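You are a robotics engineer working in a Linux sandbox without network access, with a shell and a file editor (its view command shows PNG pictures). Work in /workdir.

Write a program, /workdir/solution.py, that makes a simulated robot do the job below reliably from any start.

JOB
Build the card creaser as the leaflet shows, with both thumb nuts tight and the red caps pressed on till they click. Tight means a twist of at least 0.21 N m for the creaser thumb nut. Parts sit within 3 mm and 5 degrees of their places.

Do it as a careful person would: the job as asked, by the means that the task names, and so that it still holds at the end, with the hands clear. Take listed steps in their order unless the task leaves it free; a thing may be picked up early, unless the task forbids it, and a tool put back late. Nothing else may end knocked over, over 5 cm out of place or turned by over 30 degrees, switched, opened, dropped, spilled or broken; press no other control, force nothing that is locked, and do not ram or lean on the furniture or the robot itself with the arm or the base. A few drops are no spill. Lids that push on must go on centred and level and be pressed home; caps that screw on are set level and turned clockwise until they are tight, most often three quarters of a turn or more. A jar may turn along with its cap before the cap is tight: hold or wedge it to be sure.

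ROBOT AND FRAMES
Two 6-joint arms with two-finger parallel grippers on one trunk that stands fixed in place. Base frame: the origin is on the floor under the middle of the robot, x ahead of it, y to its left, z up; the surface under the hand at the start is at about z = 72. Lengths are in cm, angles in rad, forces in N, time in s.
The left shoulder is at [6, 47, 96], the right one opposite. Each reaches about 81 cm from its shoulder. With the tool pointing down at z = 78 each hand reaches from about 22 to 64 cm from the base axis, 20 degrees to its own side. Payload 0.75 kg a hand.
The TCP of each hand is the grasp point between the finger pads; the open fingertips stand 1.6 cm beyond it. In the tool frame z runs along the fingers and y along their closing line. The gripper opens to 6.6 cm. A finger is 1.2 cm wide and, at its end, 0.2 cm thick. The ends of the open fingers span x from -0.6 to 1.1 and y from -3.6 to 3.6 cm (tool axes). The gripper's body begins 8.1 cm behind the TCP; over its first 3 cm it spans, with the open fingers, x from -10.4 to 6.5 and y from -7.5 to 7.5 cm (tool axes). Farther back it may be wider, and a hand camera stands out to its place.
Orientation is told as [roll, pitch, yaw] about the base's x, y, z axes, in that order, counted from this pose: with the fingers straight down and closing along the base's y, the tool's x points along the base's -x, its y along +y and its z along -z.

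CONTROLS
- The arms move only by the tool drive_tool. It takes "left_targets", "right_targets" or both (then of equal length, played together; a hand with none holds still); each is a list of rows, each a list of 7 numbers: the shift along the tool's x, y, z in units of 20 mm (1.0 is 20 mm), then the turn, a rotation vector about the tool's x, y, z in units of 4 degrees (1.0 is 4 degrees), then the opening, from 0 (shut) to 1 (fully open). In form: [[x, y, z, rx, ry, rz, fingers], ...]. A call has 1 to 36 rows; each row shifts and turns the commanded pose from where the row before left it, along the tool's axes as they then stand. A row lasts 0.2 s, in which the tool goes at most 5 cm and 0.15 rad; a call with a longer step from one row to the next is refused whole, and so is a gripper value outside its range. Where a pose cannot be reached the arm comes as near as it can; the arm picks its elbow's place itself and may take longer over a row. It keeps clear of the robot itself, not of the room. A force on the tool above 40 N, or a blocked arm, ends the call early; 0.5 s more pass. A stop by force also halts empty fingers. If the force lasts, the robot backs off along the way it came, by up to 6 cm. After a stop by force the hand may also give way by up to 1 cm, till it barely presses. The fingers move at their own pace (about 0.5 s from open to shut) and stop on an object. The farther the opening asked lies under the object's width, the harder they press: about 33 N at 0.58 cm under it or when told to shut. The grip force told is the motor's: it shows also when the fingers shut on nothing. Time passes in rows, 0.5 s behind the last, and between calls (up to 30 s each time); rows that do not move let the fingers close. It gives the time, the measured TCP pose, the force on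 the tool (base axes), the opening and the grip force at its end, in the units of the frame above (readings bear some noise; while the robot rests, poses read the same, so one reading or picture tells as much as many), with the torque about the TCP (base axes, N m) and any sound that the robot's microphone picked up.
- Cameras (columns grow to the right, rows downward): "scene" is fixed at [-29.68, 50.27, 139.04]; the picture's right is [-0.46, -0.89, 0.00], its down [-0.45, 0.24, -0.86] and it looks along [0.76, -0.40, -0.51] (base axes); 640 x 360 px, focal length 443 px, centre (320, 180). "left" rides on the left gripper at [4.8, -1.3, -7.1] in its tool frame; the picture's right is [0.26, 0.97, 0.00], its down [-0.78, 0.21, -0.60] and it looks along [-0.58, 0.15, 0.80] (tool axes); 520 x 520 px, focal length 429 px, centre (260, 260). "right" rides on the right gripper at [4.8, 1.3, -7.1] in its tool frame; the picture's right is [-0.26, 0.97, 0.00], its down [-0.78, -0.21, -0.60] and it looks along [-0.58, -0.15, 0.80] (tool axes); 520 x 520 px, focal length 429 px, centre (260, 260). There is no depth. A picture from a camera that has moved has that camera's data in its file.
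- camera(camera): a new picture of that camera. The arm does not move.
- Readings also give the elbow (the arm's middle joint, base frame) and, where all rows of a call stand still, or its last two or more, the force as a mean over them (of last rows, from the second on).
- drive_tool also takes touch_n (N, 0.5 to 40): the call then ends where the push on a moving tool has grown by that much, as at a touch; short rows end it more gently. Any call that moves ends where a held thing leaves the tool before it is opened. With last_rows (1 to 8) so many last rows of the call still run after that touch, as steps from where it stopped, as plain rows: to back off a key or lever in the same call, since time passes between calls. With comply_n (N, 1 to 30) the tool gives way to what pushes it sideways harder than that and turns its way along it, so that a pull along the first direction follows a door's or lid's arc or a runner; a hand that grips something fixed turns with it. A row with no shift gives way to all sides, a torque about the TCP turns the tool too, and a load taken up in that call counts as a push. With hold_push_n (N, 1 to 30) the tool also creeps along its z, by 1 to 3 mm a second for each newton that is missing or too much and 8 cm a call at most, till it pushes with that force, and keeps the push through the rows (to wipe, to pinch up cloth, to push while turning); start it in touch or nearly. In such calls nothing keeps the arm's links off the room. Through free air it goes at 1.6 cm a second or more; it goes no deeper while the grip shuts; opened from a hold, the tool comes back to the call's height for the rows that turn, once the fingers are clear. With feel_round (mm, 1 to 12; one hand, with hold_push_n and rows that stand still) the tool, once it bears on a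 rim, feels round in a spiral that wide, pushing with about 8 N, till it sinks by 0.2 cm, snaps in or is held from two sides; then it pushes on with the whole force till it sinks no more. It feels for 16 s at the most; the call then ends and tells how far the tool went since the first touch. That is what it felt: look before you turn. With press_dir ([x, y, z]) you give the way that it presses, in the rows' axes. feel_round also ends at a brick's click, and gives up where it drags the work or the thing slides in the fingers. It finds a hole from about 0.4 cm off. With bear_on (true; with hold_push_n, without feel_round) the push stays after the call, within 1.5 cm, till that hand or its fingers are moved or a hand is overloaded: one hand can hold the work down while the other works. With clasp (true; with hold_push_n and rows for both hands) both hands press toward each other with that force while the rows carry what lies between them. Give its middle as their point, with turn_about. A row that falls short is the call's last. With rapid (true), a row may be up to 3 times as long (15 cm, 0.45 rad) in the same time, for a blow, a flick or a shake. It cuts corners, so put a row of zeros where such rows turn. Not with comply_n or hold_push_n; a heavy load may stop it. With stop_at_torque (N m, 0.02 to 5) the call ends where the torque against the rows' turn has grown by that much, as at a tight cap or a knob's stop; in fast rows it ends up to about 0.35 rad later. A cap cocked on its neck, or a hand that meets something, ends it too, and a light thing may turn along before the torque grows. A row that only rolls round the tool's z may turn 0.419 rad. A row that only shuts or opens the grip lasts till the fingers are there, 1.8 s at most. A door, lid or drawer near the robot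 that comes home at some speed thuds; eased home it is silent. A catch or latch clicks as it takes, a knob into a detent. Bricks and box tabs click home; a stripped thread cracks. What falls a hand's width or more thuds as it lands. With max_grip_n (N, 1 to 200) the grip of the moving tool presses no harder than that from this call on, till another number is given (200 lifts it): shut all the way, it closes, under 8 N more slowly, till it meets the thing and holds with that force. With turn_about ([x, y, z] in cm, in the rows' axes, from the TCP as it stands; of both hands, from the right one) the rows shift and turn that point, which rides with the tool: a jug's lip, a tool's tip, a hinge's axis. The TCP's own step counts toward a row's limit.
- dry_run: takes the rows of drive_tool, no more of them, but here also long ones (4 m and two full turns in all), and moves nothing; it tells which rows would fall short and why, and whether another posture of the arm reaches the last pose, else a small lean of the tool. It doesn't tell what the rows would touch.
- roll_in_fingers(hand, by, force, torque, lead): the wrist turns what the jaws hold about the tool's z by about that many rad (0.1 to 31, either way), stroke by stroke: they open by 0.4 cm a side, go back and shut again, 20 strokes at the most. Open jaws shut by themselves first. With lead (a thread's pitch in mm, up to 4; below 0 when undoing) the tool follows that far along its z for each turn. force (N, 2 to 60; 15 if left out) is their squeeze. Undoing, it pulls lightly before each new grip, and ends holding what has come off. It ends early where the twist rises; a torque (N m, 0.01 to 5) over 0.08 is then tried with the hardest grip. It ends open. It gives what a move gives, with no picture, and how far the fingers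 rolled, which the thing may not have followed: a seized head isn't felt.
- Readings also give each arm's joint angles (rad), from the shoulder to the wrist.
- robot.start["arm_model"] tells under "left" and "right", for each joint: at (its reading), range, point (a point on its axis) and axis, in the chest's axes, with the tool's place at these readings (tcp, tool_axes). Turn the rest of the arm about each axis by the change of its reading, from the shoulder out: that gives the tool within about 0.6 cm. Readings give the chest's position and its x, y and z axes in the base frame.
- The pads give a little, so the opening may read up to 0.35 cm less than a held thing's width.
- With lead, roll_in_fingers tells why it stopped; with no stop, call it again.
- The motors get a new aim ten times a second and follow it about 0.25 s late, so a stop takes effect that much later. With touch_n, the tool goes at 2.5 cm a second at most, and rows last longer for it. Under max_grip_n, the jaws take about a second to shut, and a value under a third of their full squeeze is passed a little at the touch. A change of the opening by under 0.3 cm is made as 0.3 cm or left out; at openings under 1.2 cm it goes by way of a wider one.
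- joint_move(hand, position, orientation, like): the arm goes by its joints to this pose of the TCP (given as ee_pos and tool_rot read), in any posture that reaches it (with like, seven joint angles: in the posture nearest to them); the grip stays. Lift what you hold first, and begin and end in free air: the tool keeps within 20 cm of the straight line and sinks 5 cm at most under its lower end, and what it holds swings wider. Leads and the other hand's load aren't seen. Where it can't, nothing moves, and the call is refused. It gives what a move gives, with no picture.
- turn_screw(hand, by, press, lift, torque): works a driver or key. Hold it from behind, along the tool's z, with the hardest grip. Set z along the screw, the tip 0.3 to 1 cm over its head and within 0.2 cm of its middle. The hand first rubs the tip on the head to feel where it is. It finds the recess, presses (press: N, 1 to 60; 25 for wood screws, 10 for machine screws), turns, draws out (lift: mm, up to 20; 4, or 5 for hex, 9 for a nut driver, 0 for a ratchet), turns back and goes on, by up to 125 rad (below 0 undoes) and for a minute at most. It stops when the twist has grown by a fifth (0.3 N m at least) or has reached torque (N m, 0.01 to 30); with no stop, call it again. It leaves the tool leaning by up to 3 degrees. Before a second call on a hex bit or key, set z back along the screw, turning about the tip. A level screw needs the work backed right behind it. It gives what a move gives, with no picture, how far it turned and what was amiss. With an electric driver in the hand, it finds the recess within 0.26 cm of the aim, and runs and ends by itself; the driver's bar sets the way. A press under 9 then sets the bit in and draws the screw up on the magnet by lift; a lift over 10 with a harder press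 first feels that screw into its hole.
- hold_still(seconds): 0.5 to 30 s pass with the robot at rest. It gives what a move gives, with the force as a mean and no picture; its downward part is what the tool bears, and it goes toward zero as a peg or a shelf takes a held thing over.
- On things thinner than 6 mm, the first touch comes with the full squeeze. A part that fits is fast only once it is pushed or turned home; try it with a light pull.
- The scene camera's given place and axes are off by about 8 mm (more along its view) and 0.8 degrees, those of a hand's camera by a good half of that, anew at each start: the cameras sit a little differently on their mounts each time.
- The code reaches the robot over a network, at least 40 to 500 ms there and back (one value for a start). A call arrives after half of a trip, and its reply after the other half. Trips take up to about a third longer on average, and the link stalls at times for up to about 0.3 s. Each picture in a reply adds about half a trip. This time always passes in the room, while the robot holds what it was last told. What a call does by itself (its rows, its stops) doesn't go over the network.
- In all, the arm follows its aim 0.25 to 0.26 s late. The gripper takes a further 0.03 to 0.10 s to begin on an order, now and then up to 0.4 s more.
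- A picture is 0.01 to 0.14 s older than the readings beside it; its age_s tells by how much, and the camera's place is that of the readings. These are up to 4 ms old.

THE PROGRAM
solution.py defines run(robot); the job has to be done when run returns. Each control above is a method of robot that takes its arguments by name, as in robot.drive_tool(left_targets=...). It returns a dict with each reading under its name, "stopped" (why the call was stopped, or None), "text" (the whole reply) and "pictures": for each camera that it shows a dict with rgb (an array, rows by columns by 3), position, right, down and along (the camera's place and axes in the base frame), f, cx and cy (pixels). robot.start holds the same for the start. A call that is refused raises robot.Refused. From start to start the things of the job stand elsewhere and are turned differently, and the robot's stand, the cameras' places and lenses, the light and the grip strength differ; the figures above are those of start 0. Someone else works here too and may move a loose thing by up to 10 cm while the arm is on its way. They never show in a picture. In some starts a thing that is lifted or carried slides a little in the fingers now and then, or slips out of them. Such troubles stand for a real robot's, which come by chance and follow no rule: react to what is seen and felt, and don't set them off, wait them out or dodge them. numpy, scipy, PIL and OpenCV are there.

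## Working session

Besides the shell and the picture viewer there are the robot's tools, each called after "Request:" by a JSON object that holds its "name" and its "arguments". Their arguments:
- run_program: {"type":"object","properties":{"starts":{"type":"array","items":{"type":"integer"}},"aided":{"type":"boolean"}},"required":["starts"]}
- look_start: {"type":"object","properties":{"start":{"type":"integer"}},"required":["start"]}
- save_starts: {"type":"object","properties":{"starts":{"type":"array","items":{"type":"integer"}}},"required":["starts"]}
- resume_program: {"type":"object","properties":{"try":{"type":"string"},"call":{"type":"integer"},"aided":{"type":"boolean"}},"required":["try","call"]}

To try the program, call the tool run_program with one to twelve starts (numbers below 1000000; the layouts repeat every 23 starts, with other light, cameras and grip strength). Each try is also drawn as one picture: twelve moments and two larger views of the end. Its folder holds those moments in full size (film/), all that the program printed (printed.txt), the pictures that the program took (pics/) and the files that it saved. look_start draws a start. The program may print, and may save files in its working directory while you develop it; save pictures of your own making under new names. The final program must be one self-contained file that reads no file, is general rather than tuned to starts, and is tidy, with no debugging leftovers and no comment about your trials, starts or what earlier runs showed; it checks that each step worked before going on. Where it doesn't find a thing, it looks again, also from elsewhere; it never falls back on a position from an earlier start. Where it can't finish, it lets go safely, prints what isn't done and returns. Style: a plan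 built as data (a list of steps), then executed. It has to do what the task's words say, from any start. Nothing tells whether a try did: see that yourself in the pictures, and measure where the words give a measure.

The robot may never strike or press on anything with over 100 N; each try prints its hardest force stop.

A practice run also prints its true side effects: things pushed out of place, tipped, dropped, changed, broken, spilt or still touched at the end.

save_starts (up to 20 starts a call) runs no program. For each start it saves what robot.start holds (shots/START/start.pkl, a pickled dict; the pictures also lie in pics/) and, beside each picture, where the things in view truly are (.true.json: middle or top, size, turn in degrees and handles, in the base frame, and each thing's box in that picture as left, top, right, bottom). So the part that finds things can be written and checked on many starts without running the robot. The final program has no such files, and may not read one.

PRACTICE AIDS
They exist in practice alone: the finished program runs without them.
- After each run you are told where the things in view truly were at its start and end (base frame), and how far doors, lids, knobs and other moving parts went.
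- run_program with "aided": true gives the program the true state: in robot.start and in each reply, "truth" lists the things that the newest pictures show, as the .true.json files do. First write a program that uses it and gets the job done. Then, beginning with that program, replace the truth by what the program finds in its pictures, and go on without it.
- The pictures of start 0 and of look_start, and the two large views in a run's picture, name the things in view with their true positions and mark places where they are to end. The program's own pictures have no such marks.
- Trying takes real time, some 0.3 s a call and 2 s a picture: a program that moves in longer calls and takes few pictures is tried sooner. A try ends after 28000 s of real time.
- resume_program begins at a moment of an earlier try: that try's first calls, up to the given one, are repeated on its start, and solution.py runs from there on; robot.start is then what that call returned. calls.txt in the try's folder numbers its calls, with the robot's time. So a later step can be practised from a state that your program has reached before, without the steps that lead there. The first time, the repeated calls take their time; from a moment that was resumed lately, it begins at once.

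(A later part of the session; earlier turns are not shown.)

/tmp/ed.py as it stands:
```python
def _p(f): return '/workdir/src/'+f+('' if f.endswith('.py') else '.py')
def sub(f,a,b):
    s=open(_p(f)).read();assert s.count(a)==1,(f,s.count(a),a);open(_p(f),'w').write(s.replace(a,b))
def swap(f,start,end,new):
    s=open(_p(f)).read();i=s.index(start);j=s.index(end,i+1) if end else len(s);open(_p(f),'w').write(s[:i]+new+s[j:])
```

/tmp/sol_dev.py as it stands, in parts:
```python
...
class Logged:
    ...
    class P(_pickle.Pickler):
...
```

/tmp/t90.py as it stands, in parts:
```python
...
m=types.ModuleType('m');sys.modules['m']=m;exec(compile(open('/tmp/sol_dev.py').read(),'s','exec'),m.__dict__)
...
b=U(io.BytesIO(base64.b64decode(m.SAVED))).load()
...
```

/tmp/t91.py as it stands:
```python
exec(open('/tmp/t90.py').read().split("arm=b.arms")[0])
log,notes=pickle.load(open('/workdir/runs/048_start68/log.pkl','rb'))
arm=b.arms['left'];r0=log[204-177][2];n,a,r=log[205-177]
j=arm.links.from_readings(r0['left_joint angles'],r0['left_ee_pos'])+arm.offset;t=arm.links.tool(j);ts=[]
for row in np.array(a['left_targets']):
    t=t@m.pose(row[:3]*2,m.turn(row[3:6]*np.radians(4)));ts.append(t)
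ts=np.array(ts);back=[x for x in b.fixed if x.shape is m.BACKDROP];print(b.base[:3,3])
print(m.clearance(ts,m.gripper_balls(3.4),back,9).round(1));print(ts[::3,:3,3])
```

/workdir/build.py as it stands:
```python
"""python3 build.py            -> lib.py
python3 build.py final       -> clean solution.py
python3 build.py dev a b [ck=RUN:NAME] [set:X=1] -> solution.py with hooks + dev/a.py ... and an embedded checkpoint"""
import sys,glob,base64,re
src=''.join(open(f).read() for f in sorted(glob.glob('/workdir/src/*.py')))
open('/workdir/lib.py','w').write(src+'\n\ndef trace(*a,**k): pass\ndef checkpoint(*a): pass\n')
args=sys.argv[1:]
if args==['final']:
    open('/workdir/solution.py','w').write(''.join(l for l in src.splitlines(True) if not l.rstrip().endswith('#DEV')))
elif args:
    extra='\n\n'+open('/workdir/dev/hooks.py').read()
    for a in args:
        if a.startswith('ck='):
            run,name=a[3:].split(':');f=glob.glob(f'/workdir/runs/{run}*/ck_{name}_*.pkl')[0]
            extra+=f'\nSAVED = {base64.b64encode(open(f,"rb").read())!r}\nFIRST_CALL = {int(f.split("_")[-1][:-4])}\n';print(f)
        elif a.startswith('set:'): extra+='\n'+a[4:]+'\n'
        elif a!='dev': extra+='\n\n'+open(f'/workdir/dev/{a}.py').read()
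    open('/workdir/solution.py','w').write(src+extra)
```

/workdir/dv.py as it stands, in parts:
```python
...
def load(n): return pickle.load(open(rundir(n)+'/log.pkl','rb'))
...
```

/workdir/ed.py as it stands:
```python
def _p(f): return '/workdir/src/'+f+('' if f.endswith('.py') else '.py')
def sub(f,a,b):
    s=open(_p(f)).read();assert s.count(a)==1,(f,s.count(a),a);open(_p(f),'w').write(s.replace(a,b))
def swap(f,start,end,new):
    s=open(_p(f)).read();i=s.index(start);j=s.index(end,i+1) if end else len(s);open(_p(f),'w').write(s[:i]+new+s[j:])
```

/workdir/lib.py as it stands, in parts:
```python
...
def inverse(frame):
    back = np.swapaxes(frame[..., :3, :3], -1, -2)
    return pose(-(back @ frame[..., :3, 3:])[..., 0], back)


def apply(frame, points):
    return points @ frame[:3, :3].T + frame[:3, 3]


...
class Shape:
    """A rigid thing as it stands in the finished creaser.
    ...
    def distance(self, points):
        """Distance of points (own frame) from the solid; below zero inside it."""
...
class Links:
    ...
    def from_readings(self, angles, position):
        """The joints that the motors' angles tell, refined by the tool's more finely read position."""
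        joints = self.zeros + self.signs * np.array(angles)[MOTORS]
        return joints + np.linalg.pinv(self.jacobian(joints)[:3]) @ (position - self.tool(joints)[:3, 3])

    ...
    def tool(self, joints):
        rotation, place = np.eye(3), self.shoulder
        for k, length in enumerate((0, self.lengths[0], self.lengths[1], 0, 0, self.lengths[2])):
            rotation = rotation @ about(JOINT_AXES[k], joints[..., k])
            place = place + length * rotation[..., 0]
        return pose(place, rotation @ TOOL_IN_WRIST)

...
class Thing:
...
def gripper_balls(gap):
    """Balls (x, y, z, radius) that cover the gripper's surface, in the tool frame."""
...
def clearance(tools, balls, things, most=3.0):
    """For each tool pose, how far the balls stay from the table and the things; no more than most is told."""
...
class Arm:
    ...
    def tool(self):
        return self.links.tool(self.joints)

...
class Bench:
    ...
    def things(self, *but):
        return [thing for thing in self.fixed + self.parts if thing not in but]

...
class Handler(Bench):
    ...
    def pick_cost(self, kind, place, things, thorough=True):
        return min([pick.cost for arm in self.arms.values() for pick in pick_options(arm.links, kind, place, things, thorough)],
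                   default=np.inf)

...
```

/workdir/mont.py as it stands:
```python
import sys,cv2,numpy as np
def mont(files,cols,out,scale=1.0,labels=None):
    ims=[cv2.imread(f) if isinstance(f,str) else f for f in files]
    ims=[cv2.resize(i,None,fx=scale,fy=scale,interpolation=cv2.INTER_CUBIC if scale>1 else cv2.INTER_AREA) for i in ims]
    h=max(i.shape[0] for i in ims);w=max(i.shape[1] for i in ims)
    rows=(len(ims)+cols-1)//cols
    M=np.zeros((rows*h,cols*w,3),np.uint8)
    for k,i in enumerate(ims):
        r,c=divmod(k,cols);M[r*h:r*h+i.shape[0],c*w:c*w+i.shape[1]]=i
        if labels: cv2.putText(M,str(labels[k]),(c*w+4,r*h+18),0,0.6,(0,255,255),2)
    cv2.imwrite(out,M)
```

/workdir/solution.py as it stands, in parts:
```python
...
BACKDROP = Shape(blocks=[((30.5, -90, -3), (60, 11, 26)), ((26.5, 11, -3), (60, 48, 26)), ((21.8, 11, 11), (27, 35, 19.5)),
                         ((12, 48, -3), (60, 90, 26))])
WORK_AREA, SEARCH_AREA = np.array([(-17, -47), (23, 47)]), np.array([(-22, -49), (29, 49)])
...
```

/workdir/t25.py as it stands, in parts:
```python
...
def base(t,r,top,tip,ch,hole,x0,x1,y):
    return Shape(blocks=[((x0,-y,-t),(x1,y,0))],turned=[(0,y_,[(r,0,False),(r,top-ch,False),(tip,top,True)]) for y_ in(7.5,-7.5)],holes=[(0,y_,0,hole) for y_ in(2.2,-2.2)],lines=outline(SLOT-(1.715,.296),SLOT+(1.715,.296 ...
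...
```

View /workdir/v/f48.png

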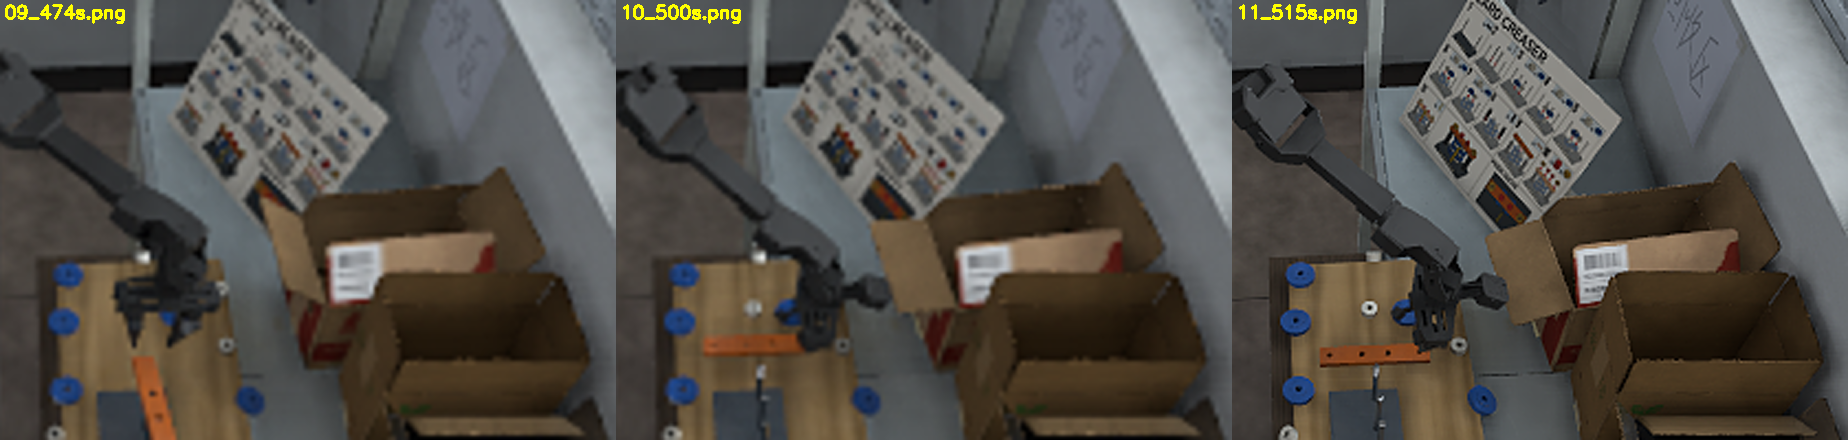

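```bash
cd /workdir; export OMP_NUM_THREADS=1; sed -i 's/log\[204-177\]/log[203-177]/' /tmp/t91.py; cat >> /tmp/t91.py <<'E'
B=m.gripper_balls(3.4);rear=B[B[:,0]<-9.5]
for t in ts[14::2]:
    p=m.apply(t,rear[:,:3]);print((p.max(0)-b.base[:3,3]),(p.min(0)-b.base[:3,3]))
E
python3 /tmp/t91.py; grep -l -i "tape" shots/*/pics/*.true.json shots/*/*.true.json 2>/dev/null | head -3; python3 - <<'E'
import json,glob
seen=0
for f in glob.glob('/workdir/shots/*/**/*.true.json',recursive=True):
    t=json.load(open(f)); t=t['things'] if isinstance(t,dict) else t
    for x in t:
        if ('tape' in x['name'] or 'red carton' in x['name']) and seen<5: print(f[14:],x); seen+=1
E
grep -h -o "red carton top front flap turns[^;]*" -r runs/*/printed.txt | sort | uniq -c | head
```

```text
[40.43  2.3  75.  ]
[9.  9.  9.  9.  9.  9.  9.  9.  9.  9.  8.9 8.4 8.1 7.8 6.7 5.7 4.8 4.  3.2 2.6 2.1 1.7 1.2 1.  0.9 0.7 0.7 0.8 0.9 0.9 1.  1.  1.  1. ]
[[40.59 10.87 89.34]
 [41.34 11.19 90.39]
 [42.29 11.72 90.95]
 [43.48 12.51 90.7 ]
 [44.55 13.77 88.9 ]
 [45.92 14.89 87.89]
 [47.22 16.08 86.42]
 [48.33 17.24 84.52]
 [49.14 18.3  82.17]
 [49.52 19.19 79.15]
 [49.42 19.58 76.92]
 [49.37 19.64 76.48]]
[14.6  22.24 25.96] [10.33 19.51 21.36]
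[16.33 22.09 25.16] [12.64 18.79 20.66]
[17.75 21.71 24.22] [14.74 17.93 19.82]
[18.8  21.16 23.13] [16.51 17.01 18.79]
[19.48 20.55 21.87] [17.89 16.12 17.56]
[19.82 19.95 20.38] [18.86 15.36 16.09]
[19.87 19.47 18.56] [19.45 14.8  14.27]
[19.72 19.27 16.58] [19.61 14.58 12.28]
[19.6  19.31 15.31] [19.51 14.62 11.01]
[19.55 19.35 14.88] [19.45 14.66 10.57]
```

```bash
cd /workdir; export OMP_NUM_THREADS=1; cat t70.py | head -30; cat > /tmp/t92.py <<'E'
import sys,glob,pickle,io,numpy as np
sys.path.insert(0,'/workdir')
import lib as m
class U(pickle.Unpickler):
    def persistent_load(s,n): return m.__dict__.get(n)
    def find_class(s,mod,name): return m.__dict__[name] if name in m.__dict__ and not mod.startswith(('numpy','builtins')) else super().find_class(mod,name)
flap=m.Shape(blocks=[((21.8,11,11),(27,35,19.5))])
for d in sorted(glob.glob('/workdir/runs/04[13]_start*')):
    try:
        b=U(open(glob.glob(d+'/ck_stock*')[0],'rb')).load();log,_=pickle.load(open(d+'/log.pkl','rb'))
    except Exception as e: continue
    arm=b.arms['left']
    rs=[r for n,a,r in log if n=='drive_tool' and 'left_targets' in a and 'left_ee_pos' in r and r['left_ee_pos'][0]>b.base[0,3]+3]
    ts=np.array([arm.links.tool(arm.links.from_readings(r['left_joint angles'],r['left_ee_pos'])+arm.offset) for r in rs])
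    c=m.clearance(ts,m.gripper_balls(5.0),[m.Thing(flap,b.base)],9)
    table=m.clearance(ts,m.gripper_balls(5.0),[],9)
    own=np.array([(flap.distance(m.apply(m.inverse(b.base)@t,m.gripper_balls(5.0)[:,:3]))-m.gripper_balls(5.0)[:,3]).min() for t in ts])
    print(d[-12:],np.sort(own)[:6].round(1))
E
timeout 60 python3 /tmp/t92.py
```

```text
"""find_parts on recorded survey views vs. the checkpoint's parts"""
from t52 import *
from multiprocessing import Pool
import time
def one(run):
    lib.trace=lambda *a,**k:0
    f=sorted(glob.glob(rundir(run)+'/ck_stock_*.pkl'))[0];n=int(f.split('_')[-1][:-4])
    b=bench_of(run,'stock');old=list(b.parts);L,_=load(run)
    calls=[i for i in range(n+1) if L[i][0]=='camera' and i<=82][2:][-24:]
    V=[view_at(run,i,b) for i in calls];b.parts=[];t=time.time();out=[];D=[]
    b.survey=lambda:V;b.views_of=lambda *a:[]
    def rethink(p,v):
        D.append((p.kind.name,round(float(p.score),2),any(norm(q.centre-p.centre)<.6 for q in old)));return p
    b.rethink=rethink;b.take_stock()
    for p in old:
        q=min([q for q in b.parts if q.kind is p.kind],key=lambda q:norm(q.centre-p.centre),default=None)
        if q is None or norm(q.centre-p.centre)>.4 or abs(q.axis@p.axis)<.95: out.append((p.kind.name,p.centre.round(1).tolist(),round(p.score,2),q and (q.centre.round(1).tolist(),round(q.score,2))))
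    return run[-3:],len(old),len(b.parts),round(time.time()-t),out,D
if __name__=='__main__':
  with Pool(2) as p:
    for r in p.imap(one,sys.argv[1:]): print(*r,flush=True)
/041_start58 [0.5 0.8 1.1 1.2 1.3 1.3]
/041_start59 [12.9]
/041_start60 [0.4 0.6 0.8 0.9 1.  1.2]
/041_start61 [1.4 1.4 1.6 1.6 3.1 3.3]
/041_start62 [0.3 0.5 0.6 0.6 0.6 0.7]
/041_start63 [0.4 1.1 1.2 1.3 1.5 1.8]
/041_start64 [0.2 0.5 0.6 0.6 0.7 0.7]
/041_start65 [0.8 0.8 0.9 0.9 1.1 1.6]
/041_start66 [0.7 0.7 0.8 0.8 0.8 0.9]
/041_start67 [0.4 0.7 0.7 0.8 0.8 0.8]
/041_start68 [0.5 0.8 0.8 0.8 0.8 0.8]
/041_start69 [0.1 0.7 0.9 0.9 1.  1.4]
043_start100 [0.9 0.9 0.9 0.9 1.  1.1]
043_start101 [0.6 0.6 0.6 0.7 0.7 1.1]
043_start102 [0.2 0.3 0.6 0.6 0.7 0.7]
043_start103 [0.7 0.7 0.7 0.7 0.8 0.9]
043_start108 [0.2 0.4 0.5 0.6 0.6 0.6]
/043_start93 [0.5 1.  1.1 1.2 1.2 1.4]
/043_start94 [2.4 2.4 2.5 2.6 2.7 3.8]
/043_start95 [0.6 0.6 0.6 0.8 0.9 1.4]
/043_start96 [-0.2  0.5  0.6  0.7  0.8  1. ]
/043_start97 [0.8 0.8 0.9 1.  1.  1.4]
/043_start98 [1.3 1.9 2.1 2.2 2.2 2.3]
/043_start99 [0.6 0.8 0.9 1.  1.  1. ]
```

```bash
cd /workdir; export OMP_NUM_THREADS=1; cat > /tmp/t93.py <<'E'
import sys,glob,pickle,numpy as np
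sys.path.insert(0,'/workdir')
import lib as m
from multiprocessing import Pool
class U(pickle.Unpickler):
    def persistent_load(s,n): return m.__dict__.get(n)
    def find_class(s,mod,name): return m.__dict__[name] if name in m.__dict__ and not mod.startswith(('numpy','builtins')) else super().find_class(mod,name)
tip=m.Shape(blocks=[((20.5,10.5,17.5),(24,35.5,20.5))])
def one(d):
    b=U(open(glob.glob(d+'/ck_stock*')[0],'rb')).load();out=[]
    for p in b.parts:
        rel=p.centre-b.base[:3,3]
        if rel[0]>9 and 2<rel[1]<45:
            old=b.pick_cost(p.kind,p.pose,b.things(p));new=b.pick_cost(p.kind,p.pose,b.things(p)+[m.Thing(tip,b.base)])
            if new>old+0.15: out.append(f'{p.kind.name} {rel[:2].round(0)} {old:.1f}->{new:.1f}')
    return d[-12:],out
ds={int(d.split('start')[1])%23:d for d in sorted(glob.glob('/workdir/runs/04[134]_start*')) if glob.glob(d+'/ck_stock*')}
print(sorted(ds))
with Pool(2) as P:
    for r in P.imap_unordered(one,ds.values()): print(*r,flush=True)
E
timeout 100 python3 /tmp/t93.py
```

```text
[0, 1, 2, 3, 4, 5, 6, 7, 8, 9, 10, 11, 12, 13, 14, 15, 16, 17, 18, 19, 20, 21, 22]
/044_start59 []
/044_start58 []
/044_start61 []
043_start108 []
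/041_start60 []
/041_start63 []
/041_start64 []
/044_start65 []
/041_start67 ['sleeve [16. 12.] 0.4->0.7']
/044_start66 []
/044_start69 []
/044_start68 []
s/044_start8 []
043_start101 []
043_start102 []
043_start103 []
/043_start94 []
/043_start93 []
/043_start95 []
/043_start97 []
/043_start98 []
/043_start96 []
/043_start99 []
```

```bash
cd /workdir; export OMP_NUM_THREADS=1; cat > /tmp/e50.py <<'E'
import sys; sys.path.insert(0,'/workdir')
from ed import *
sub('m_bench','''                         ((12, 48, -3), (60, 90, 26))])''','''                         ((20.5, 10.5, 17.5), (24, 35.5, 20.5)), ((12, 48, -3), (60, 90, 26))])''')
E
python3 /tmp/e50.py && python3 build.py final && python3 chk.py solution.py && python3 -m py_compile solution.py && grep -n "trace(\|checkpoint(\|#DEV\|open(" solution.py; rm -rf /tmp/src_049; cp -r src /tmp/src_049; cp solution.py /tmp/solution_049.py; sed -n 1,20p solution.py
```

```text
unknown attrs []
unused ['run'] ['tighten', 'worth', 'press_home', 'residuals', 'apart', 'run', 'unpack', 'aim']
"""Builds the card creaser: finds each part with the hand cameras, grips it, and fits it as the leaflet shows.

Lengths are in cm and angles in rad. Poses are 4x4 matrices in the robot's base frame.
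"""
import contextlib
import copy
import functools
import itertools
from dataclasses import dataclass, field, replace

import cv2
import numpy as np
from scipy.linalg import block_diag
from scipy.spatial.transform import Rotation

X, Y, Z = np.eye(3)
HANDS = ("left", "right")
TABLE_Z, BOARD_Z, PLATE_Z = 72.0, 73.2, 75.0
```

Request:
{"name": "run_program", "arguments": {"starts": [139,140,141,143,145,148,154,159]}}

```text
start 139: the program ran to its end; ended at 3200 s after 1364 calls; force stops 0; side effects: none; picture: runs/049_start139/film.png
truly, at the start (base frame, cm): steel axle middle [46.0, -26.5, 79.0], turned -90.0 degrees; steel axle middle [46.0, -32.5, 79.0], turned -90.0 degrees; creasing wheel middle [28.0, 25.0, 73.9], turned -90.0 degrees; spacer ring middle [51.5, 23.1, 73.9], turned 19.0 degrees; creasing wheel middle [23.3, 13.7, 73.9], turned 82.0 degrees; spacer ring middle [53.2, -0.8, 73.5], turned 94.0 degrees; creasing wheel middle [23.3, -16.5, 73.9], turned -67.0 degrees; spacer ring middle [34.2, 18.0, 73.9], turned -139.0 degrees; creasing wheel middle [36.5, 25.0, 73.9], turned -90.0 degrees; spacer ring middle [45.7, 24.0, 73.9], turned -16.0 degrees; creasing wheel middle [53.0, 11.6, 73.7], turned 61.0 degrees; spacer ring middle [34.0, 5.0, 73.9], turned 73.0 degrees; post sleeve middle [51.2, -15.2, 76.8], turned -79.0 degrees; post sleeve middle [42.8, -51.4, 73.1], turned -1.0 degrees; bridge plate middle [46.5, -9.0, 73.7], turned -90.0 degrees; feed guide middle [46.0, -39.0, 77.8], turned -90.0 degrees
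truly, at the end (base frame, cm): creasing wheel middle [35.6, -10.6, 79.9], turned 21.0 degrees; creasing wheel middle [35.6, -10.5, 77.1], turned 175.0 degrees; creasing wheel middle [35.7, -6.1, 78.5], turned 178.0 degrees; creasing wheel middle [35.6, -6.1, 81.3], turned -35.0 degrees; post sleeve middle [35.4, -15.8, 78.6], turned -69.0 degrees; bridge plate middle [35.6, -8.3, 82.6], turned -91.0 degrees; feed guide middle [30.7, -9.4, 77.7], turned -91.0 degrees; creaser thumb nut middle [35.7, -0.8, 83.9], turned -145.0 degrees; creaser thumb nut middle [35.4, -15.8, 83.9], turned -170.0 degrees; axle cap middle [35.7, -10.6, 84.2], turned 110.0 degrees; axle cap middle [35.6, -6.1, 84.2], turned -128.0 degrees; beech axle block middle [45.7, -33.2, 74.6], turned -90.0 degrees; red carton top front flap middle [59.4, 15.0, 91.9], turned to -52.8 degrees (shut 90.0, open 0.0); plain carton top front flap middle [70.0, -36.4, 94.4], turned to 2.0 degrees (shut 90.0, open 0.0)
truly, parts that move: red carton top front flap turns from 90 (shut) to 0 (open) degrees: -52.8 at the start, -52.8 to -52.8 on the way, -52.8 at the end; plain carton top front flap turns from 90 (shut) to 0 (open) degrees: 2 at the start, 2 to 2 on the way, 2 at the end
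Setback at the wheel of layer 2: the wheel isn't where it was.
Setback at the bridge: the bridge stuck on its way down.
The left nut is tight: it withstood 0.32 N m.
Setback at the right nut: the nut isn't in the fingers.
The right nut is tight: it withstood 0.33 N m.
The left cap has clicked.
The right cap has clicked.
The creaser is built.

start 140: the program ran to its end; ended at 3182 s after 1321 calls; force stops 0; side effects: none; picture: runs/049_start140/film.png
truly, at the start (base frame, cm): steel axle middle [51.0, -31.5, 79.0], turned -90.0 degrees; steel axle middle [51.0, -37.5, 79.0], turned -90.0 degrees; creasing wheel middle [27.7, 23.1, 73.9], turned -147.0 degrees; spacer ring middle [31.4, 9.1, 73.9], turned 12.0 degrees; creasing wheel middle [49.9, 2.1, 73.9], turned -71.0 degrees; spacer ring middle [27.9, 1.7, 73.9], turned -133.0 degrees; creasing wheel middle [43.1, 11.7, 73.9], turned 126.0 degrees; spacer ring middle [54.7, 15.0, 73.9], turned -128.0 degrees; creasing wheel middle [42.2, 24.6, 73.9], turned -166.0 degrees; spacer ring middle [39.2, 0.0, 73.9], turned -172.0 degrees; creasing wheel middle [26.6, -6.9, 73.5], turned 154.0 degrees; spacer ring middle [59.2, -1.1, 73.4], turned -86.0 degrees; post sleeve middle [30.6, -16.5, 76.8], turned 106.0 degrees; post sleeve middle [27.8, -22.9, 76.8], turned -76.0 degrees; bridge plate middle [56.0, -17.8, 73.7], turned 93.0 degrees; feed guide middle [51.0, -44.0, 77.8], turned -90.0 degrees
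truly, at the end (base frame, cm): steel axle middle [40.5, -15.4, 78.9], turned -12.0 degrees; steel axle middle [40.6, -10.9, 78.9], turned -14.0 degrees; creasing wheel middle [40.6, -10.9, 78.5], turned 2.0 degrees; creasing wheel middle [40.5, -15.4, 77.1], turned 165.0 degrees; creasing wheel middle [40.6, -15.4, 79.9], turned 171.0 degrees; creasing wheel middle [40.5, -10.9, 81.3], turned 43.0 degrees; creasing wheel middle [40.6, -10.9, 75.7], turned 45.0 degrees; spacer ring middle [40.6, -15.4, 81.3], turned -69.0 degrees; post sleeve middle [40.4, -20.7, 78.6], turned 123.0 degrees; post sleeve middle [40.6, -5.7, 78.6], turned -46.0 degrees; bridge plate middle [40.5, -13.1, 82.6], turned 89.0 degrees; feed guide middle [35.7, -14.3, 77.7], turned -91.0 degrees; creaser thumb nut middle [40.5, -20.7, 83.9], turned -91.0 degrees; creaser thumb nut middle [40.6, -5.7, 83.9], turned 33.0 degrees; axle cap middle [40.6, -15.4, 84.2], turned -148.0 degrees; axle cap middle [40.6, -10.9, 84.2], turned 30.0 degrees
Setback at the ring of layer 1: the ring isn't where it was.
Setback at the left nut: the nut didn't go on.
The left nut is tight: it withstood 0.33 N m.
The right nut is tight: it withstood 0.31 N m.
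The left cap has clicked.
The right cap has clicked.
The creaser is built.

start 141: the program ran to its end; ended at 3124 s after 1319 calls; force stops 0; side effects: none; picture: runs/049_start141/film.png
truly, at the start (base frame, cm): steel axle middle [56.0, -16.5, 79.0], turned -90.0 degrees; steel axle middle [56.0, -22.5, 79.0], turned -90.0 degrees; creasing wheel middle [34.1, 39.3, 73.9], turned -83.0 degrees; spacer ring middle [35.1, 12.1, 73.9], turned 146.0 degrees; creasing wheel middle [61.5, 16.9, 73.9], turned -157.0 degrees; spacer ring middle [49.2, 39.6, 73.9], turned 1.0 degrees; creasing wheel middle [62.1, 32.2, 73.9], turned 31.0 degrees; spacer ring middle [36.1, 26.7, 73.9], turned -57.0 degrees; creasing wheel middle [42.1, 37.4, 73.9], turned -172.0 degrees; spacer ring middle [39.0, 19.7, 73.9], turned -151.0 degrees; creasing wheel middle [47.4, 26.5, 73.9], turned -113.0 degrees; spacer ring middle [32.7, 3.5, 73.9], turned 55.0 degrees; post sleeve middle [43.0, -13.1, 76.8], turned 21.0 degrees; post sleeve middle [61.3, -10.4, 76.8], turned 97.0 degrees; bridge plate middle [61.4, 4.4, 73.7], turned 13.0 degrees; feed guide middle [56.0, -29.0, 77.8], turned -90.0 degrees
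truly, at the end (base frame, cm): steel axle middle [45.4, -0.1, 78.9], turned -51.0 degrees; creasing wheel middle [45.3, 4.4, 81.3], turned 128.0 degrees; creasing wheel middle [45.3, 0.0, 79.9], turned -104.0 degrees; creasing wheel middle [45.4, -0.1, 77.1], turned 172.0 degrees; post sleeve middle [45.4, -5.4, 78.6], turned 38.0 degrees; bridge plate middle [45.3, 2.2, 82.6], turned -89.0 degrees; feed guide middle [40.5, 0.8, 77.7], turned -89.0 degrees; creaser thumb nut middle [45.3, 9.6, 83.9], turned 66.0 degrees; creaser thumb nut middle [45.4, -5.4, 83.9], turned 23.0 degrees; axle cap middle [45.3, 4.3, 84.2], turned 109.0 degrees; axle cap middle [45.4, -0.1, 84.2], turned 178.0 degrees
Setback while making way: the nut isn't in the fingers.
Setback at the wheel of layer 4: the left arm found no free way.
Setback at the bridge: the bridge can't be put anywhere as it is held.
Setback at the bridge: the bridge lies otherwise than it seemed to.
Setback at the bridge: the bridge lies otherwise than it seemed to.
The left nut is tight: it withstood 0.34 N m.
The right nut is tight: it withstood 0.34 N m.
The left cap has clicked.
The right cap has clicked.
The creaser is built.

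start 143: the program ran to its end; ended at 2972 s after 1322 calls; force stops 0; side effects: none; picture: runs/049_start143/film.png
truly, at the start (base frame, cm): steel axle middle [61.0, -11.5, 79.0], turned -90.0 degrees; steel axle middle [61.0, -17.5, 79.0], turned -90.0 degrees; creasing wheel middle [39.1, 19.8, 73.9], turned -180.0 degrees; spacer ring middle [36.6, 39.9, 73.4], turned -160.0 degrees; creasing wheel middle [65.9, 24.1, 73.9], turned 176.0 degrees; spacer ring middle [52.4, 21.3, 73.9], turned -23.0 degrees; creasing wheel middle [39.0, 11.8, 73.9], turned 78.0 degrees; spacer ring middle [67.1, 9.0, 73.9], turned -43.0 degrees; creasing wheel middle [38.4, 29.6, 73.9], turned -98.0 degrees; spacer ring middle [52.8, 33.8, 73.9], turned -54.0 degrees; creasing wheel middle [45.2, 37.6, 73.9], turned 44.0 degrees; spacer ring middle [45.1, 22.9, 73.9], turned 177.0 degrees; post sleeve middle [47.7, -7.9, 76.8], turned 151.0 degrees; post sleeve middle [41.3, -29.5, 76.8], turned 45.0 degrees; bridge plate middle [61.5, 6.0, 73.7], turned -90.0 degrees; feed guide middle [61.0, -24.0, 77.8], turned -90.0 degrees
truly, at the end (base frame, cm): creasing wheel middle [50.5, 9.1, 78.5], turned 122.0 degrees; creasing wheel middle [50.6, 9.0, 81.3], turned 118.0 degrees; creasing wheel middle [50.5, 4.7, 77.1], turned 17.0 degrees; creasing wheel middle [50.5, 9.1, 75.7], turned -22.0 degrees; creasing wheel middle [50.6, 4.7, 79.9], turned 76.0 degrees; post sleeve middle [50.4, 14.4, 78.6], turned 124.0 degrees; post sleeve middle [50.5, -0.6, 78.6], turned -38.0 degrees; bridge plate middle [50.6, 6.9, 82.6], turned -90.0 degrees; feed guide middle [45.7, 5.7, 77.7], turned 90.0 degrees; creaser thumb nut middle [50.5, -0.6, 83.9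], turned -178.0 degrees; creaser thumb nut middle [50.5, 14.4, 83.9], turned -28.0 degrees; axle cap middle [50.5, 9.1, 84.2], turned -165.0 degrees; axle cap middle [50.6, 4.7, 84.3], turned 73.0 degrees
The left nut is tight: it withstood 0.30 N m.
The right nut is tight: it withstood 0.31 N m.
The left cap has clicked.
The right cap has clicked already.
The creaser is built.

start 145: the program ran to its end; ended at 2727 s after 1222 calls; force stops 0; side effects: none; picture: runs/049_start145/film.png
truly, at the start (base frame, cm): steel axle middle [51.0, -21.5, 79.0], turned -90.0 degrees; steel axle middle [51.0, -27.5, 79.0], turned -90.0 degrees; creasing wheel middle [48.4, 25.3, 73.9], turned 92.0 degrees; spacer ring middle [54.4, 23.3, 73.9], turned 107.0 degrees; creasing wheel middle [34.0, 26.1, 73.9], turned 93.0 degrees; spacer ring middle [26.7, 17.2, 73.4], turned 80.0 degrees; creasing wheel middle [41.9, 12.1, 73.9], turned -10.0 degrees; spacer ring middle [29.3, 1.3, 73.9], turned 39.0 degrees; creasing wheel middle [41.5, 30.0, 73.9], turned -90.0 degrees; spacer ring middle [56.4, -9.5, 73.9], turned -64.0 degrees; creasing wheel middle [41.5, 21.5, 73.9], turned -90.0 degrees; spacer ring middle [55.3, 17.9, 73.9], turned 155.0 degrees; post sleeve middle [28.9, -9.4, 76.8], turned -30.0 degrees; post sleeve middle [28.0, -26.1, 76.8], turned -166.0 degrees; bridge plate middle [55.9, 1.1, 73.7], turned 140.0 degrees; feed guide middle [51.0, -34.0, 77.8], turned -90.0 degrees
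truly, at the end (base frame, cm): creasing wheel middle [40.6, -5.2, 77.1], turned 110.0 degrees; creasing wheel middle [40.7, -0.8, 81.3], turned 129.0 degrees; creasing wheel middle [40.6, -5.2, 79.9], turned -48.0 degrees; post sleeve middle [40.6, -10.5, 78.6], turned -136.0 degrees; bridge plate middle [40.7, -3.0, 82.6], turned 90.0 degrees; feed guide middle [35.8, -4.2, 77.7], turned -90.0 degrees; creaser thumb nut middle [40.6, -10.6, 83.9], turned 89.0 degrees; creaser thumb nut middle [40.7, 4.4, 83.9], turned -132.0 degrees; axle cap middle [40.6, -5.2, 84.2], turned 54.0 degrees; axle cap middle [40.7, -0.8, 84.2], turned 6.0 degrees; beech axle block middle [50.6, -28.0, 74.6], turned -91.0 degrees
The left nut is tight: it withstood 0.30 N m.
The right nut is tight: it withstood 0.32 N m.
The left cap has clicked.
The right cap has clicked.
The creaser is built.

start 148: the program ran to its end; ended at 2729 s after 1141 calls; force stops 0; side effects: none; picture: runs/049_start148/film.png
truly, at the start (base frame, cm): steel axle middle [51.0, -21.5, 79.0], turned -90.0 degrees; steel axle middle [51.0, -27.5, 79.0], turned -90.0 degrees; creasing wheel middle [43.1, 29.8, 73.9], turned -125.0 degrees; spacer ring middle [38.6, 15.9, 73.9], turned 75.0 degrees; creasing wheel middle [31.7, 23.0, 73.9], turned 2.0 degrees; spacer ring middle [55.0, 11.2, 73.9], turned -55.0 degrees; creasing wheel middle [28.8, 12.9, 73.9], turned 179.0 degrees; spacer ring middle [56.8, 20.0, 73.9], turned -134.0 degrees; creasing wheel middle [58.6, 29.1, 73.5], turned -161.0 degrees; spacer ring middle [50.0, 11.4, 73.9], turned -90.0 degrees; creasing wheel middle [34.4, 34.0, 73.9], turned -130.0 degrees; spacer ring middle [48.4, 16.5, 73.9],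 turned 41.0 degrees; post sleeve middle [56.2, -24.5, 76.8], turned 89.0 degrees; post sleeve middle [48.1, -0.1, 76.8], turned 109.0 degrees; bridge plate middle [57.6, -3.3, 73.7], turned 119.0 degrees; feed guide middle [51.0, -34.0, 77.8], turned -90.0 degrees
truly, at the end (base frame, cm): creasing wheel middle [40.4, -0.6, 75.7], turned -3.0 degrees; creasing wheel middle [40.5, -0.6, 78.5], turned -107.0 degrees; creasing wheel middle [40.5, -5.0, 77.1], turned -117.0 degrees; creasing wheel middle [40.5, -0.6, 81.3], turned 93.0 degrees; creasing wheel middle [40.5, -5.0, 79.9], turned -52.0 degrees; post sleeve middle [40.5, 4.7, 78.6], turned 138.0 degrees; post sleeve middle [40.6, -10.3, 78.6], turned 111.0 degrees; bridge plate middle [40.5, -2.8, 82.6], turned 91.0 degrees; feed guide middle [35.7, -4.1, 77.7], turned -89.0 degrees; creaser thumb nut middle [40.4, 4.7, 83.9], turned 175.0 degrees; creaser thumb nut middle [40.6, -10.3, 83.9], turned -85.0 degrees; axle cap middle [40.5, -0.6, 84.2], turned 56.0 degrees; axle cap middle [40.5, -5.0, 84.2], turned 52.0 degrees; beech axle block middle [50.8, -28.1, 74.6], turned -91.0 degrees; red carton top front flap middle [64.4, 20.0, 91.9], turned to -52.8 degrees (shut 90.0, open 0.0)
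truly, parts that move: red carton top front flap turns from 90 (shut) to 0 (open) degrees: -52.8 at the start, -52.8 to -52.8 on the way, -52.8 at the end
The left nut is tight: it withstood 0.34 N m.
The right nut is tight: it withstood 0.32 N m.
The left cap has clicked.
The right cap has clicked.
Setback at the feed guide: the guide lies otherwise than it seemed to.
Setback at the feed guide: the guide lies otherwise than it seemed to.
The creaser is built.

start 154: the program ran to its end; ended at 3666 s after 1410 calls; force stops 0; side effects: none; picture: runs/049_start154/film.png
truly, at the start (base frame, cm): steel axle middle [46.0, -6.5, 79.0], turned -90.0 degrees; steel axle middle [46.0, -12.5, 79.0], turned -90.0 degrees; creasing wheel middle [34.3, 45.0, 73.9], turned -77.0 degrees; spacer ring middle [37.6, 29.3, 73.9], turned -139.0 degrees; creasing wheel middle [43.8, 25.6, 73.9], turned -173.0 degrees; spacer ring middle [26.6, 30.7, 73.9], turned 165.0 degrees; creasing wheel middle [51.6, 36.6, 73.9], turned 124.0 degrees; creasing wheel middle [51.5, 27.8, 73.9], turned 24.0 degrees; spacer ring middle [21.8, 11.8, 73.4], turned 19.0 degrees; creasing wheel middle [25.4, 37.2, 73.9], turned -87.0 degrees; post sleeve middle [25.3, -0.7, 76.8], turned -179.0 degrees; post sleeve middle [37.8, -31.2, 73.1], turned -1.0 degrees; bridge plate middle [51.1, 13.1, 73.7], turned 173.0 degrees; feed guide middle [46.0, -19.0, 77.8], turned -90.0 degrees; creaser thumb nut middle [53.5, -22.6, 73.4], turned -100.0 degrees; creaser thumb nut middle [23.6, -18.9, 74.0], turned -18.0 degrees
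truly, at the end (base frame, cm): creasing wheel middle [35.3, 10.0, 77.1], turned -133.0 degrees; creasing wheel middle [35.3, 14.4, 75.7], turned -97.0 degrees; creasing wheel middle [35.3, 14.4, 81.3], turned -129.0 degrees; creasing wheel middle [35.3, 10.0, 79.9], turned 52.0 degrees; spacer ring middle [35.3, 10.0, 81.3], turned 90.0 degrees; creasing wheel middle [35.3, 14.4, 78.5], turned -129.0 degrees; post sleeve middle [35.3, 19.7, 78.6], turned 165.0 degrees; post sleeve middle [35.3, 4.7, 78.6], turned -83.0 degrees; bridge plate middle [35.3, 12.2, 82.6], turned 90.0 degrees; feed guide middle [30.5, 11.0, 77.7], turned 90.0 degrees; creaser thumb nut middle [35.3, 4.7, 83.9], turned 7.0 degrees; creaser thumb nut middle [35.4, 19.7, 83.9], turned 133.0 degrees; axle cap middle [35.4, 14.4, 84.3], turned -77.0 degrees; axle cap middle [35.3, 10.0, 84.2], turned -108.0 degrees; red carton top front flap middle [59.4, 35.0, 91.9], turned to -52.8 degrees (shut 90.0, open 0.0); red carton middle [63.2, 35.2, 80.8], turned -87.0 degrees
truly, parts that move: red carton top front flap turns from 90 (shut) to 0 (open) degrees: -52.8 at the start, -52.8 to -52.8 on the way, -52.8 at the end
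Setback at the wheel of layer 1: the wheel isn't where it was.
Setback at the wheel of layer 4: the wheel didn't go on.
The left nut is tight: it withstood 0.32 N m.
Setback at the right nut: the nut isn't where it was.
Setback at the right nut: the left arm was stopped on its way.
Setback at the right nut: the left arm was stopped on its way.
The right nut is tight: it withstood 0.31 N m.
The left cap has clicked already.
The right cap has clicked.
The creaser is built.

start 159: the program ran to its end; ended at 3093 s after 1313 calls; force stops 0; side effects: none; picture: runs/049_start159/film.png
truly, at the start (base frame, cm): steel axle middle [51.0, -21.5, 79.0], turned -90.0 degrees; steel axle middle [51.0, -27.5, 79.0], turned -90.0 degrees; creasing wheel middle [33.6, 32.5, 73.9], turned 145.0 degrees; spacer ring middle [39.2, 11.5, 73.9], turned 131.0 degrees; creasing wheel middle [33.0, 21.5, 73.9], turned -90.0 degrees; spacer ring middle [44.6, 11.4, 73.9], turned -178.0 degrees; creasing wheel middle [43.5, 32.4, 73.9], turned 89.0 degrees; spacer ring middle [48.8, 4.8, 73.9], turned 73.0 degrees; creasing wheel middle [56.4, 22.2, 73.9], turned -2.0 degrees; spacer ring middle [48.7, 18.8, 73.9], turned -98.0 degrees; creasing wheel middle [43.3, 24.6, 73.9], turned 170.0 degrees; spacer ring middle [48.0, -0.3, 73.9], turned 10.0 degrees; post sleeve middle [56.1, 9.1, 76.8], turned 2.0 degrees; post sleeve middle [62.0, -36.7, 73.1], turned 96.0 degrees; bridge plate middle [57.2, -7.7, 73.7], turned -105.0 degrees; feed guide middle [51.0, -34.0, 77.8], turned -90.0 degrees
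truly, at the end (base frame, cm): creasing wheel middle [40.6, -5.1, 79.9], turned -139.0 degrees; creasing wheel middle [40.6, -0.7, 78.5], turned -62.0 degrees; creasing wheel middle [40.5, -0.7, 75.7], turned -149.0 degrees; creasing wheel middle [40.6, -0.7, 81.3], turned -107.0 degrees; creasing wheel middle [40.5, -5.1, 77.1], turned -161.0 degrees; post sleeve middle [40.5, 4.6, 78.6], turned -97.0 degrees; post sleeve middle [40.6, -10.4, 78.6], turned 113.0 degrees; bridge plate middle [40.6, -2.9, 82.6], turned -90.0 degrees; feed guide middle [35.7, -4.2, 77.7], turned -90.0 degrees; creaser thumb nut middle [40.5, 4.6, 83.9], turned 34.0 degrees; creaser thumb nut middle [40.5, -10.4, 83.9], turned -22.0 degrees; axle cap middle [40.6, -0.7, 84.2], turned -130.0 degrees; axle cap middle [40.5, -5.1, 84.2], turned 104.0 degrees; beech axle block middle [50.8, -28.1, 74.6], turned -91.0 degrees; red carton top front flap middle [64.4, 20.0, 91.9], turned to -52.8 degrees (shut 90.0, open 0.0)
truly, parts that move: red carton top front flap turns from 90 (shut) to 0 (open) degrees: -52.8 at the start, -52.8 to -52.8 on the way, -52.8 at the end
The left nut is tight: it withstood 0.32 N m.
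Setback at the right nut: the nut isn't in the fingers.
The right nut is tight: it withstood 0.30 N m.
The left cap has clicked.
The right cap has clicked.
The creaser is built.
```

```bash
cd /workdir; export OMP_NUM_THREADS=1; for f in runs/0*/trace.txt; do awk -v f=$f '/== (left|right) cap/{p=1;last=""} /== feed/{p=0} p&&/snap|click/{print f, "| prev:", substr(last,1,70), "|", substr($0,1,120); getline n; print "      next:", substr(n,1,90)} {last=$0}' $f; done > /tmp/clicks.txt; grep -c prev /tmp/clicks.txt; grep prev /tmp/clicks.txt | sed 's/.*\[.\(.*\)/\1/' | sort | uniq -c; grep -A1 prev /tmp/clicks.txt | grep -B1 "next" | grep -v "^--" | paste - - | grep -v "next: [0-9]* [0-9]*s press" | cut -c1-330 | head -12; echo; grep -h "heard\|snap\|click" runs/04[13]*/trace.txt | grep -v "cap" | sed 's/^[0-9]* [0-9]*s //' | sort | uniq -c | sort -rn | head
```

```text
47
     47 snap']
runs/037_start53/trace.txt | prev: 988 2648s push 0 [-0.03  0.    0.14  0.  ] [ 0.14  0.03 -0.66 -0.02  0 | 991 2654s ! drive_tool None ['snap']	      next: 994 2658s creaser 0.76 234 [-0.09  0.1   0.06 -0.    0.    0.  ]
runs/037_start54/trace.txt | prev: 1731 4444s push 0 [ 0.04 -0.01  0.31  0.  ] [-0.02 -0.11 -0.7  -0.     | 1733 4447s ! drive_tool None ['snap']	      next: 1736 4452s creaser 0.74 323 [-0.03  0.03  0.02  0.    0.   -0.  ]
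runs/041_start60/trace.txt | prev: 1195 2746s placed 0.85 101 [-0.03  2.25  9.41] | 1201 2758s ! drive_tool None ['snap']	      next: 1206 2765s creaser 0.76 235 [-0.   -0.01  0.02 -0.   -0.   -0.  ]
runs/041_start64/trace.txt | prev: 1170 2945s seated [ 0.04 -0.23  0.01  0.    0.01 -0.  ] [-2.6 -2.7  5. | 1174 2953s ! drive_tool None ['snap']	      next: 1177 2958s creaser 0.85 132 [-0.03  0.04  0.02  0.    0.    0.  ]
runs/043_start95/trace.txt | prev: 1285 3202s placed 0.97 96 [-0.07 -2.27  9.41] | 1289 3212s ! drive_tool None ['snap']	      next: 1297 3226s creaser 0.82 256 [-0.04 -0.07  0.01 -0.   -0.   -0.01]

     36 ! drive_tool None ['snap']
```

```bash
cd /workdir; export OMP_NUM_THREADS=1; python3 - <<'E'
import glob,cv2
from mont import mont
sel=[]
for s in (143,154):
    fs=sorted(glob.glob(f'runs/049_start{s}/pics/*_[lr]*.png'),key=lambda f:int(f.split('/')[-1].split('_')[0]))
    sel+=fs[-16:]
mont(sel,8,'v/f49.png',0.45,[f.split('/')[-1][:-4] for f in sel])
E
tail -75 runs/049_start143/calls.txt | awk '{printf "%s %s %s | ", $1,$2,substr($4,1,2); if (NR%10==0) print ""}'
```

```text
1248 2808.5 ca | 1249 2813.6 dr | 1250 2818.4 dr | 1251 2819.5 ho | 1252 2819.6 ca | 1253 2822.5 dr | 1254 2823.9 dr | 1255 2827.7 dr | 1256 2829.3 dr | 1257 2831.0 dr | 
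1258 2834.0 dr | 1259 2837.0 dr | 1260 2838.8 dr | 1261 2840.6 dr | 1262 2841.9 dr | 1263 2845.3 dr | 1264 2846.3 ho | 1265 2846.4 ca | 1266 2847.7 ho | 1267 2847.8 ca | 
1268 2855.0 dr | 1269 2856.1 ho | 1270 2856.2 ca | 1271 2858.4 dr | 1272 2859.5 ho | 1273 2859.6 ca | 1274 2862.5 dr | 1275 2864.5 dr | 1276 2866.4 dr | 1277 2869.2 dr | 
1278 2871.0 dr | 1279 2872.2 dr | 1280 2875.7 dr | 1281 2876.7 ho | 1282 2876.8 ca | 1283 2884.2 dr | 1284 2885.3 ho | 1285 2885.4 ca | 1286 2888.3 dr | 1287 2890.3 dr | 
1288 2893.3 dr | 1289 2894.7 dr | 1290 2895.9 dr | 1291 2898.3 dr | 1292 2904.4 dr | 1293 2910.9 dr | 1294 2912.0 ho | 1295 2912.1 ca | 1296 2914.3 dr | 1297 2915.4 ho | 
1298 2915.5 ca | 1299 2918.2 dr | 1300 2920.4 dr | 1301 2923.6 dr | 1302 2924.8 dr | 1303 2928.2 dr | 1304 2929.3 ho | 1305 2929.3 ca | 1306 2936.7 dr | 1307 2937.8 ho | 
1308 2937.9 ca | 1309 2941.4 dr | 1310 2943.2 dr | 1311 2946.2 dr | 1312 2951.9 dr | 1313 2953.7 dr | 1314 2955.4 dr | 1315 2957.2 dr | 1316 2958.9 dr | 1317 2960.3 dr | 
1318 2961.5 dr | 1319 2964.7 dr | 1320 2965.7 ho | 1321 2965.8 ca | 1322 2971.7 dr | 
```

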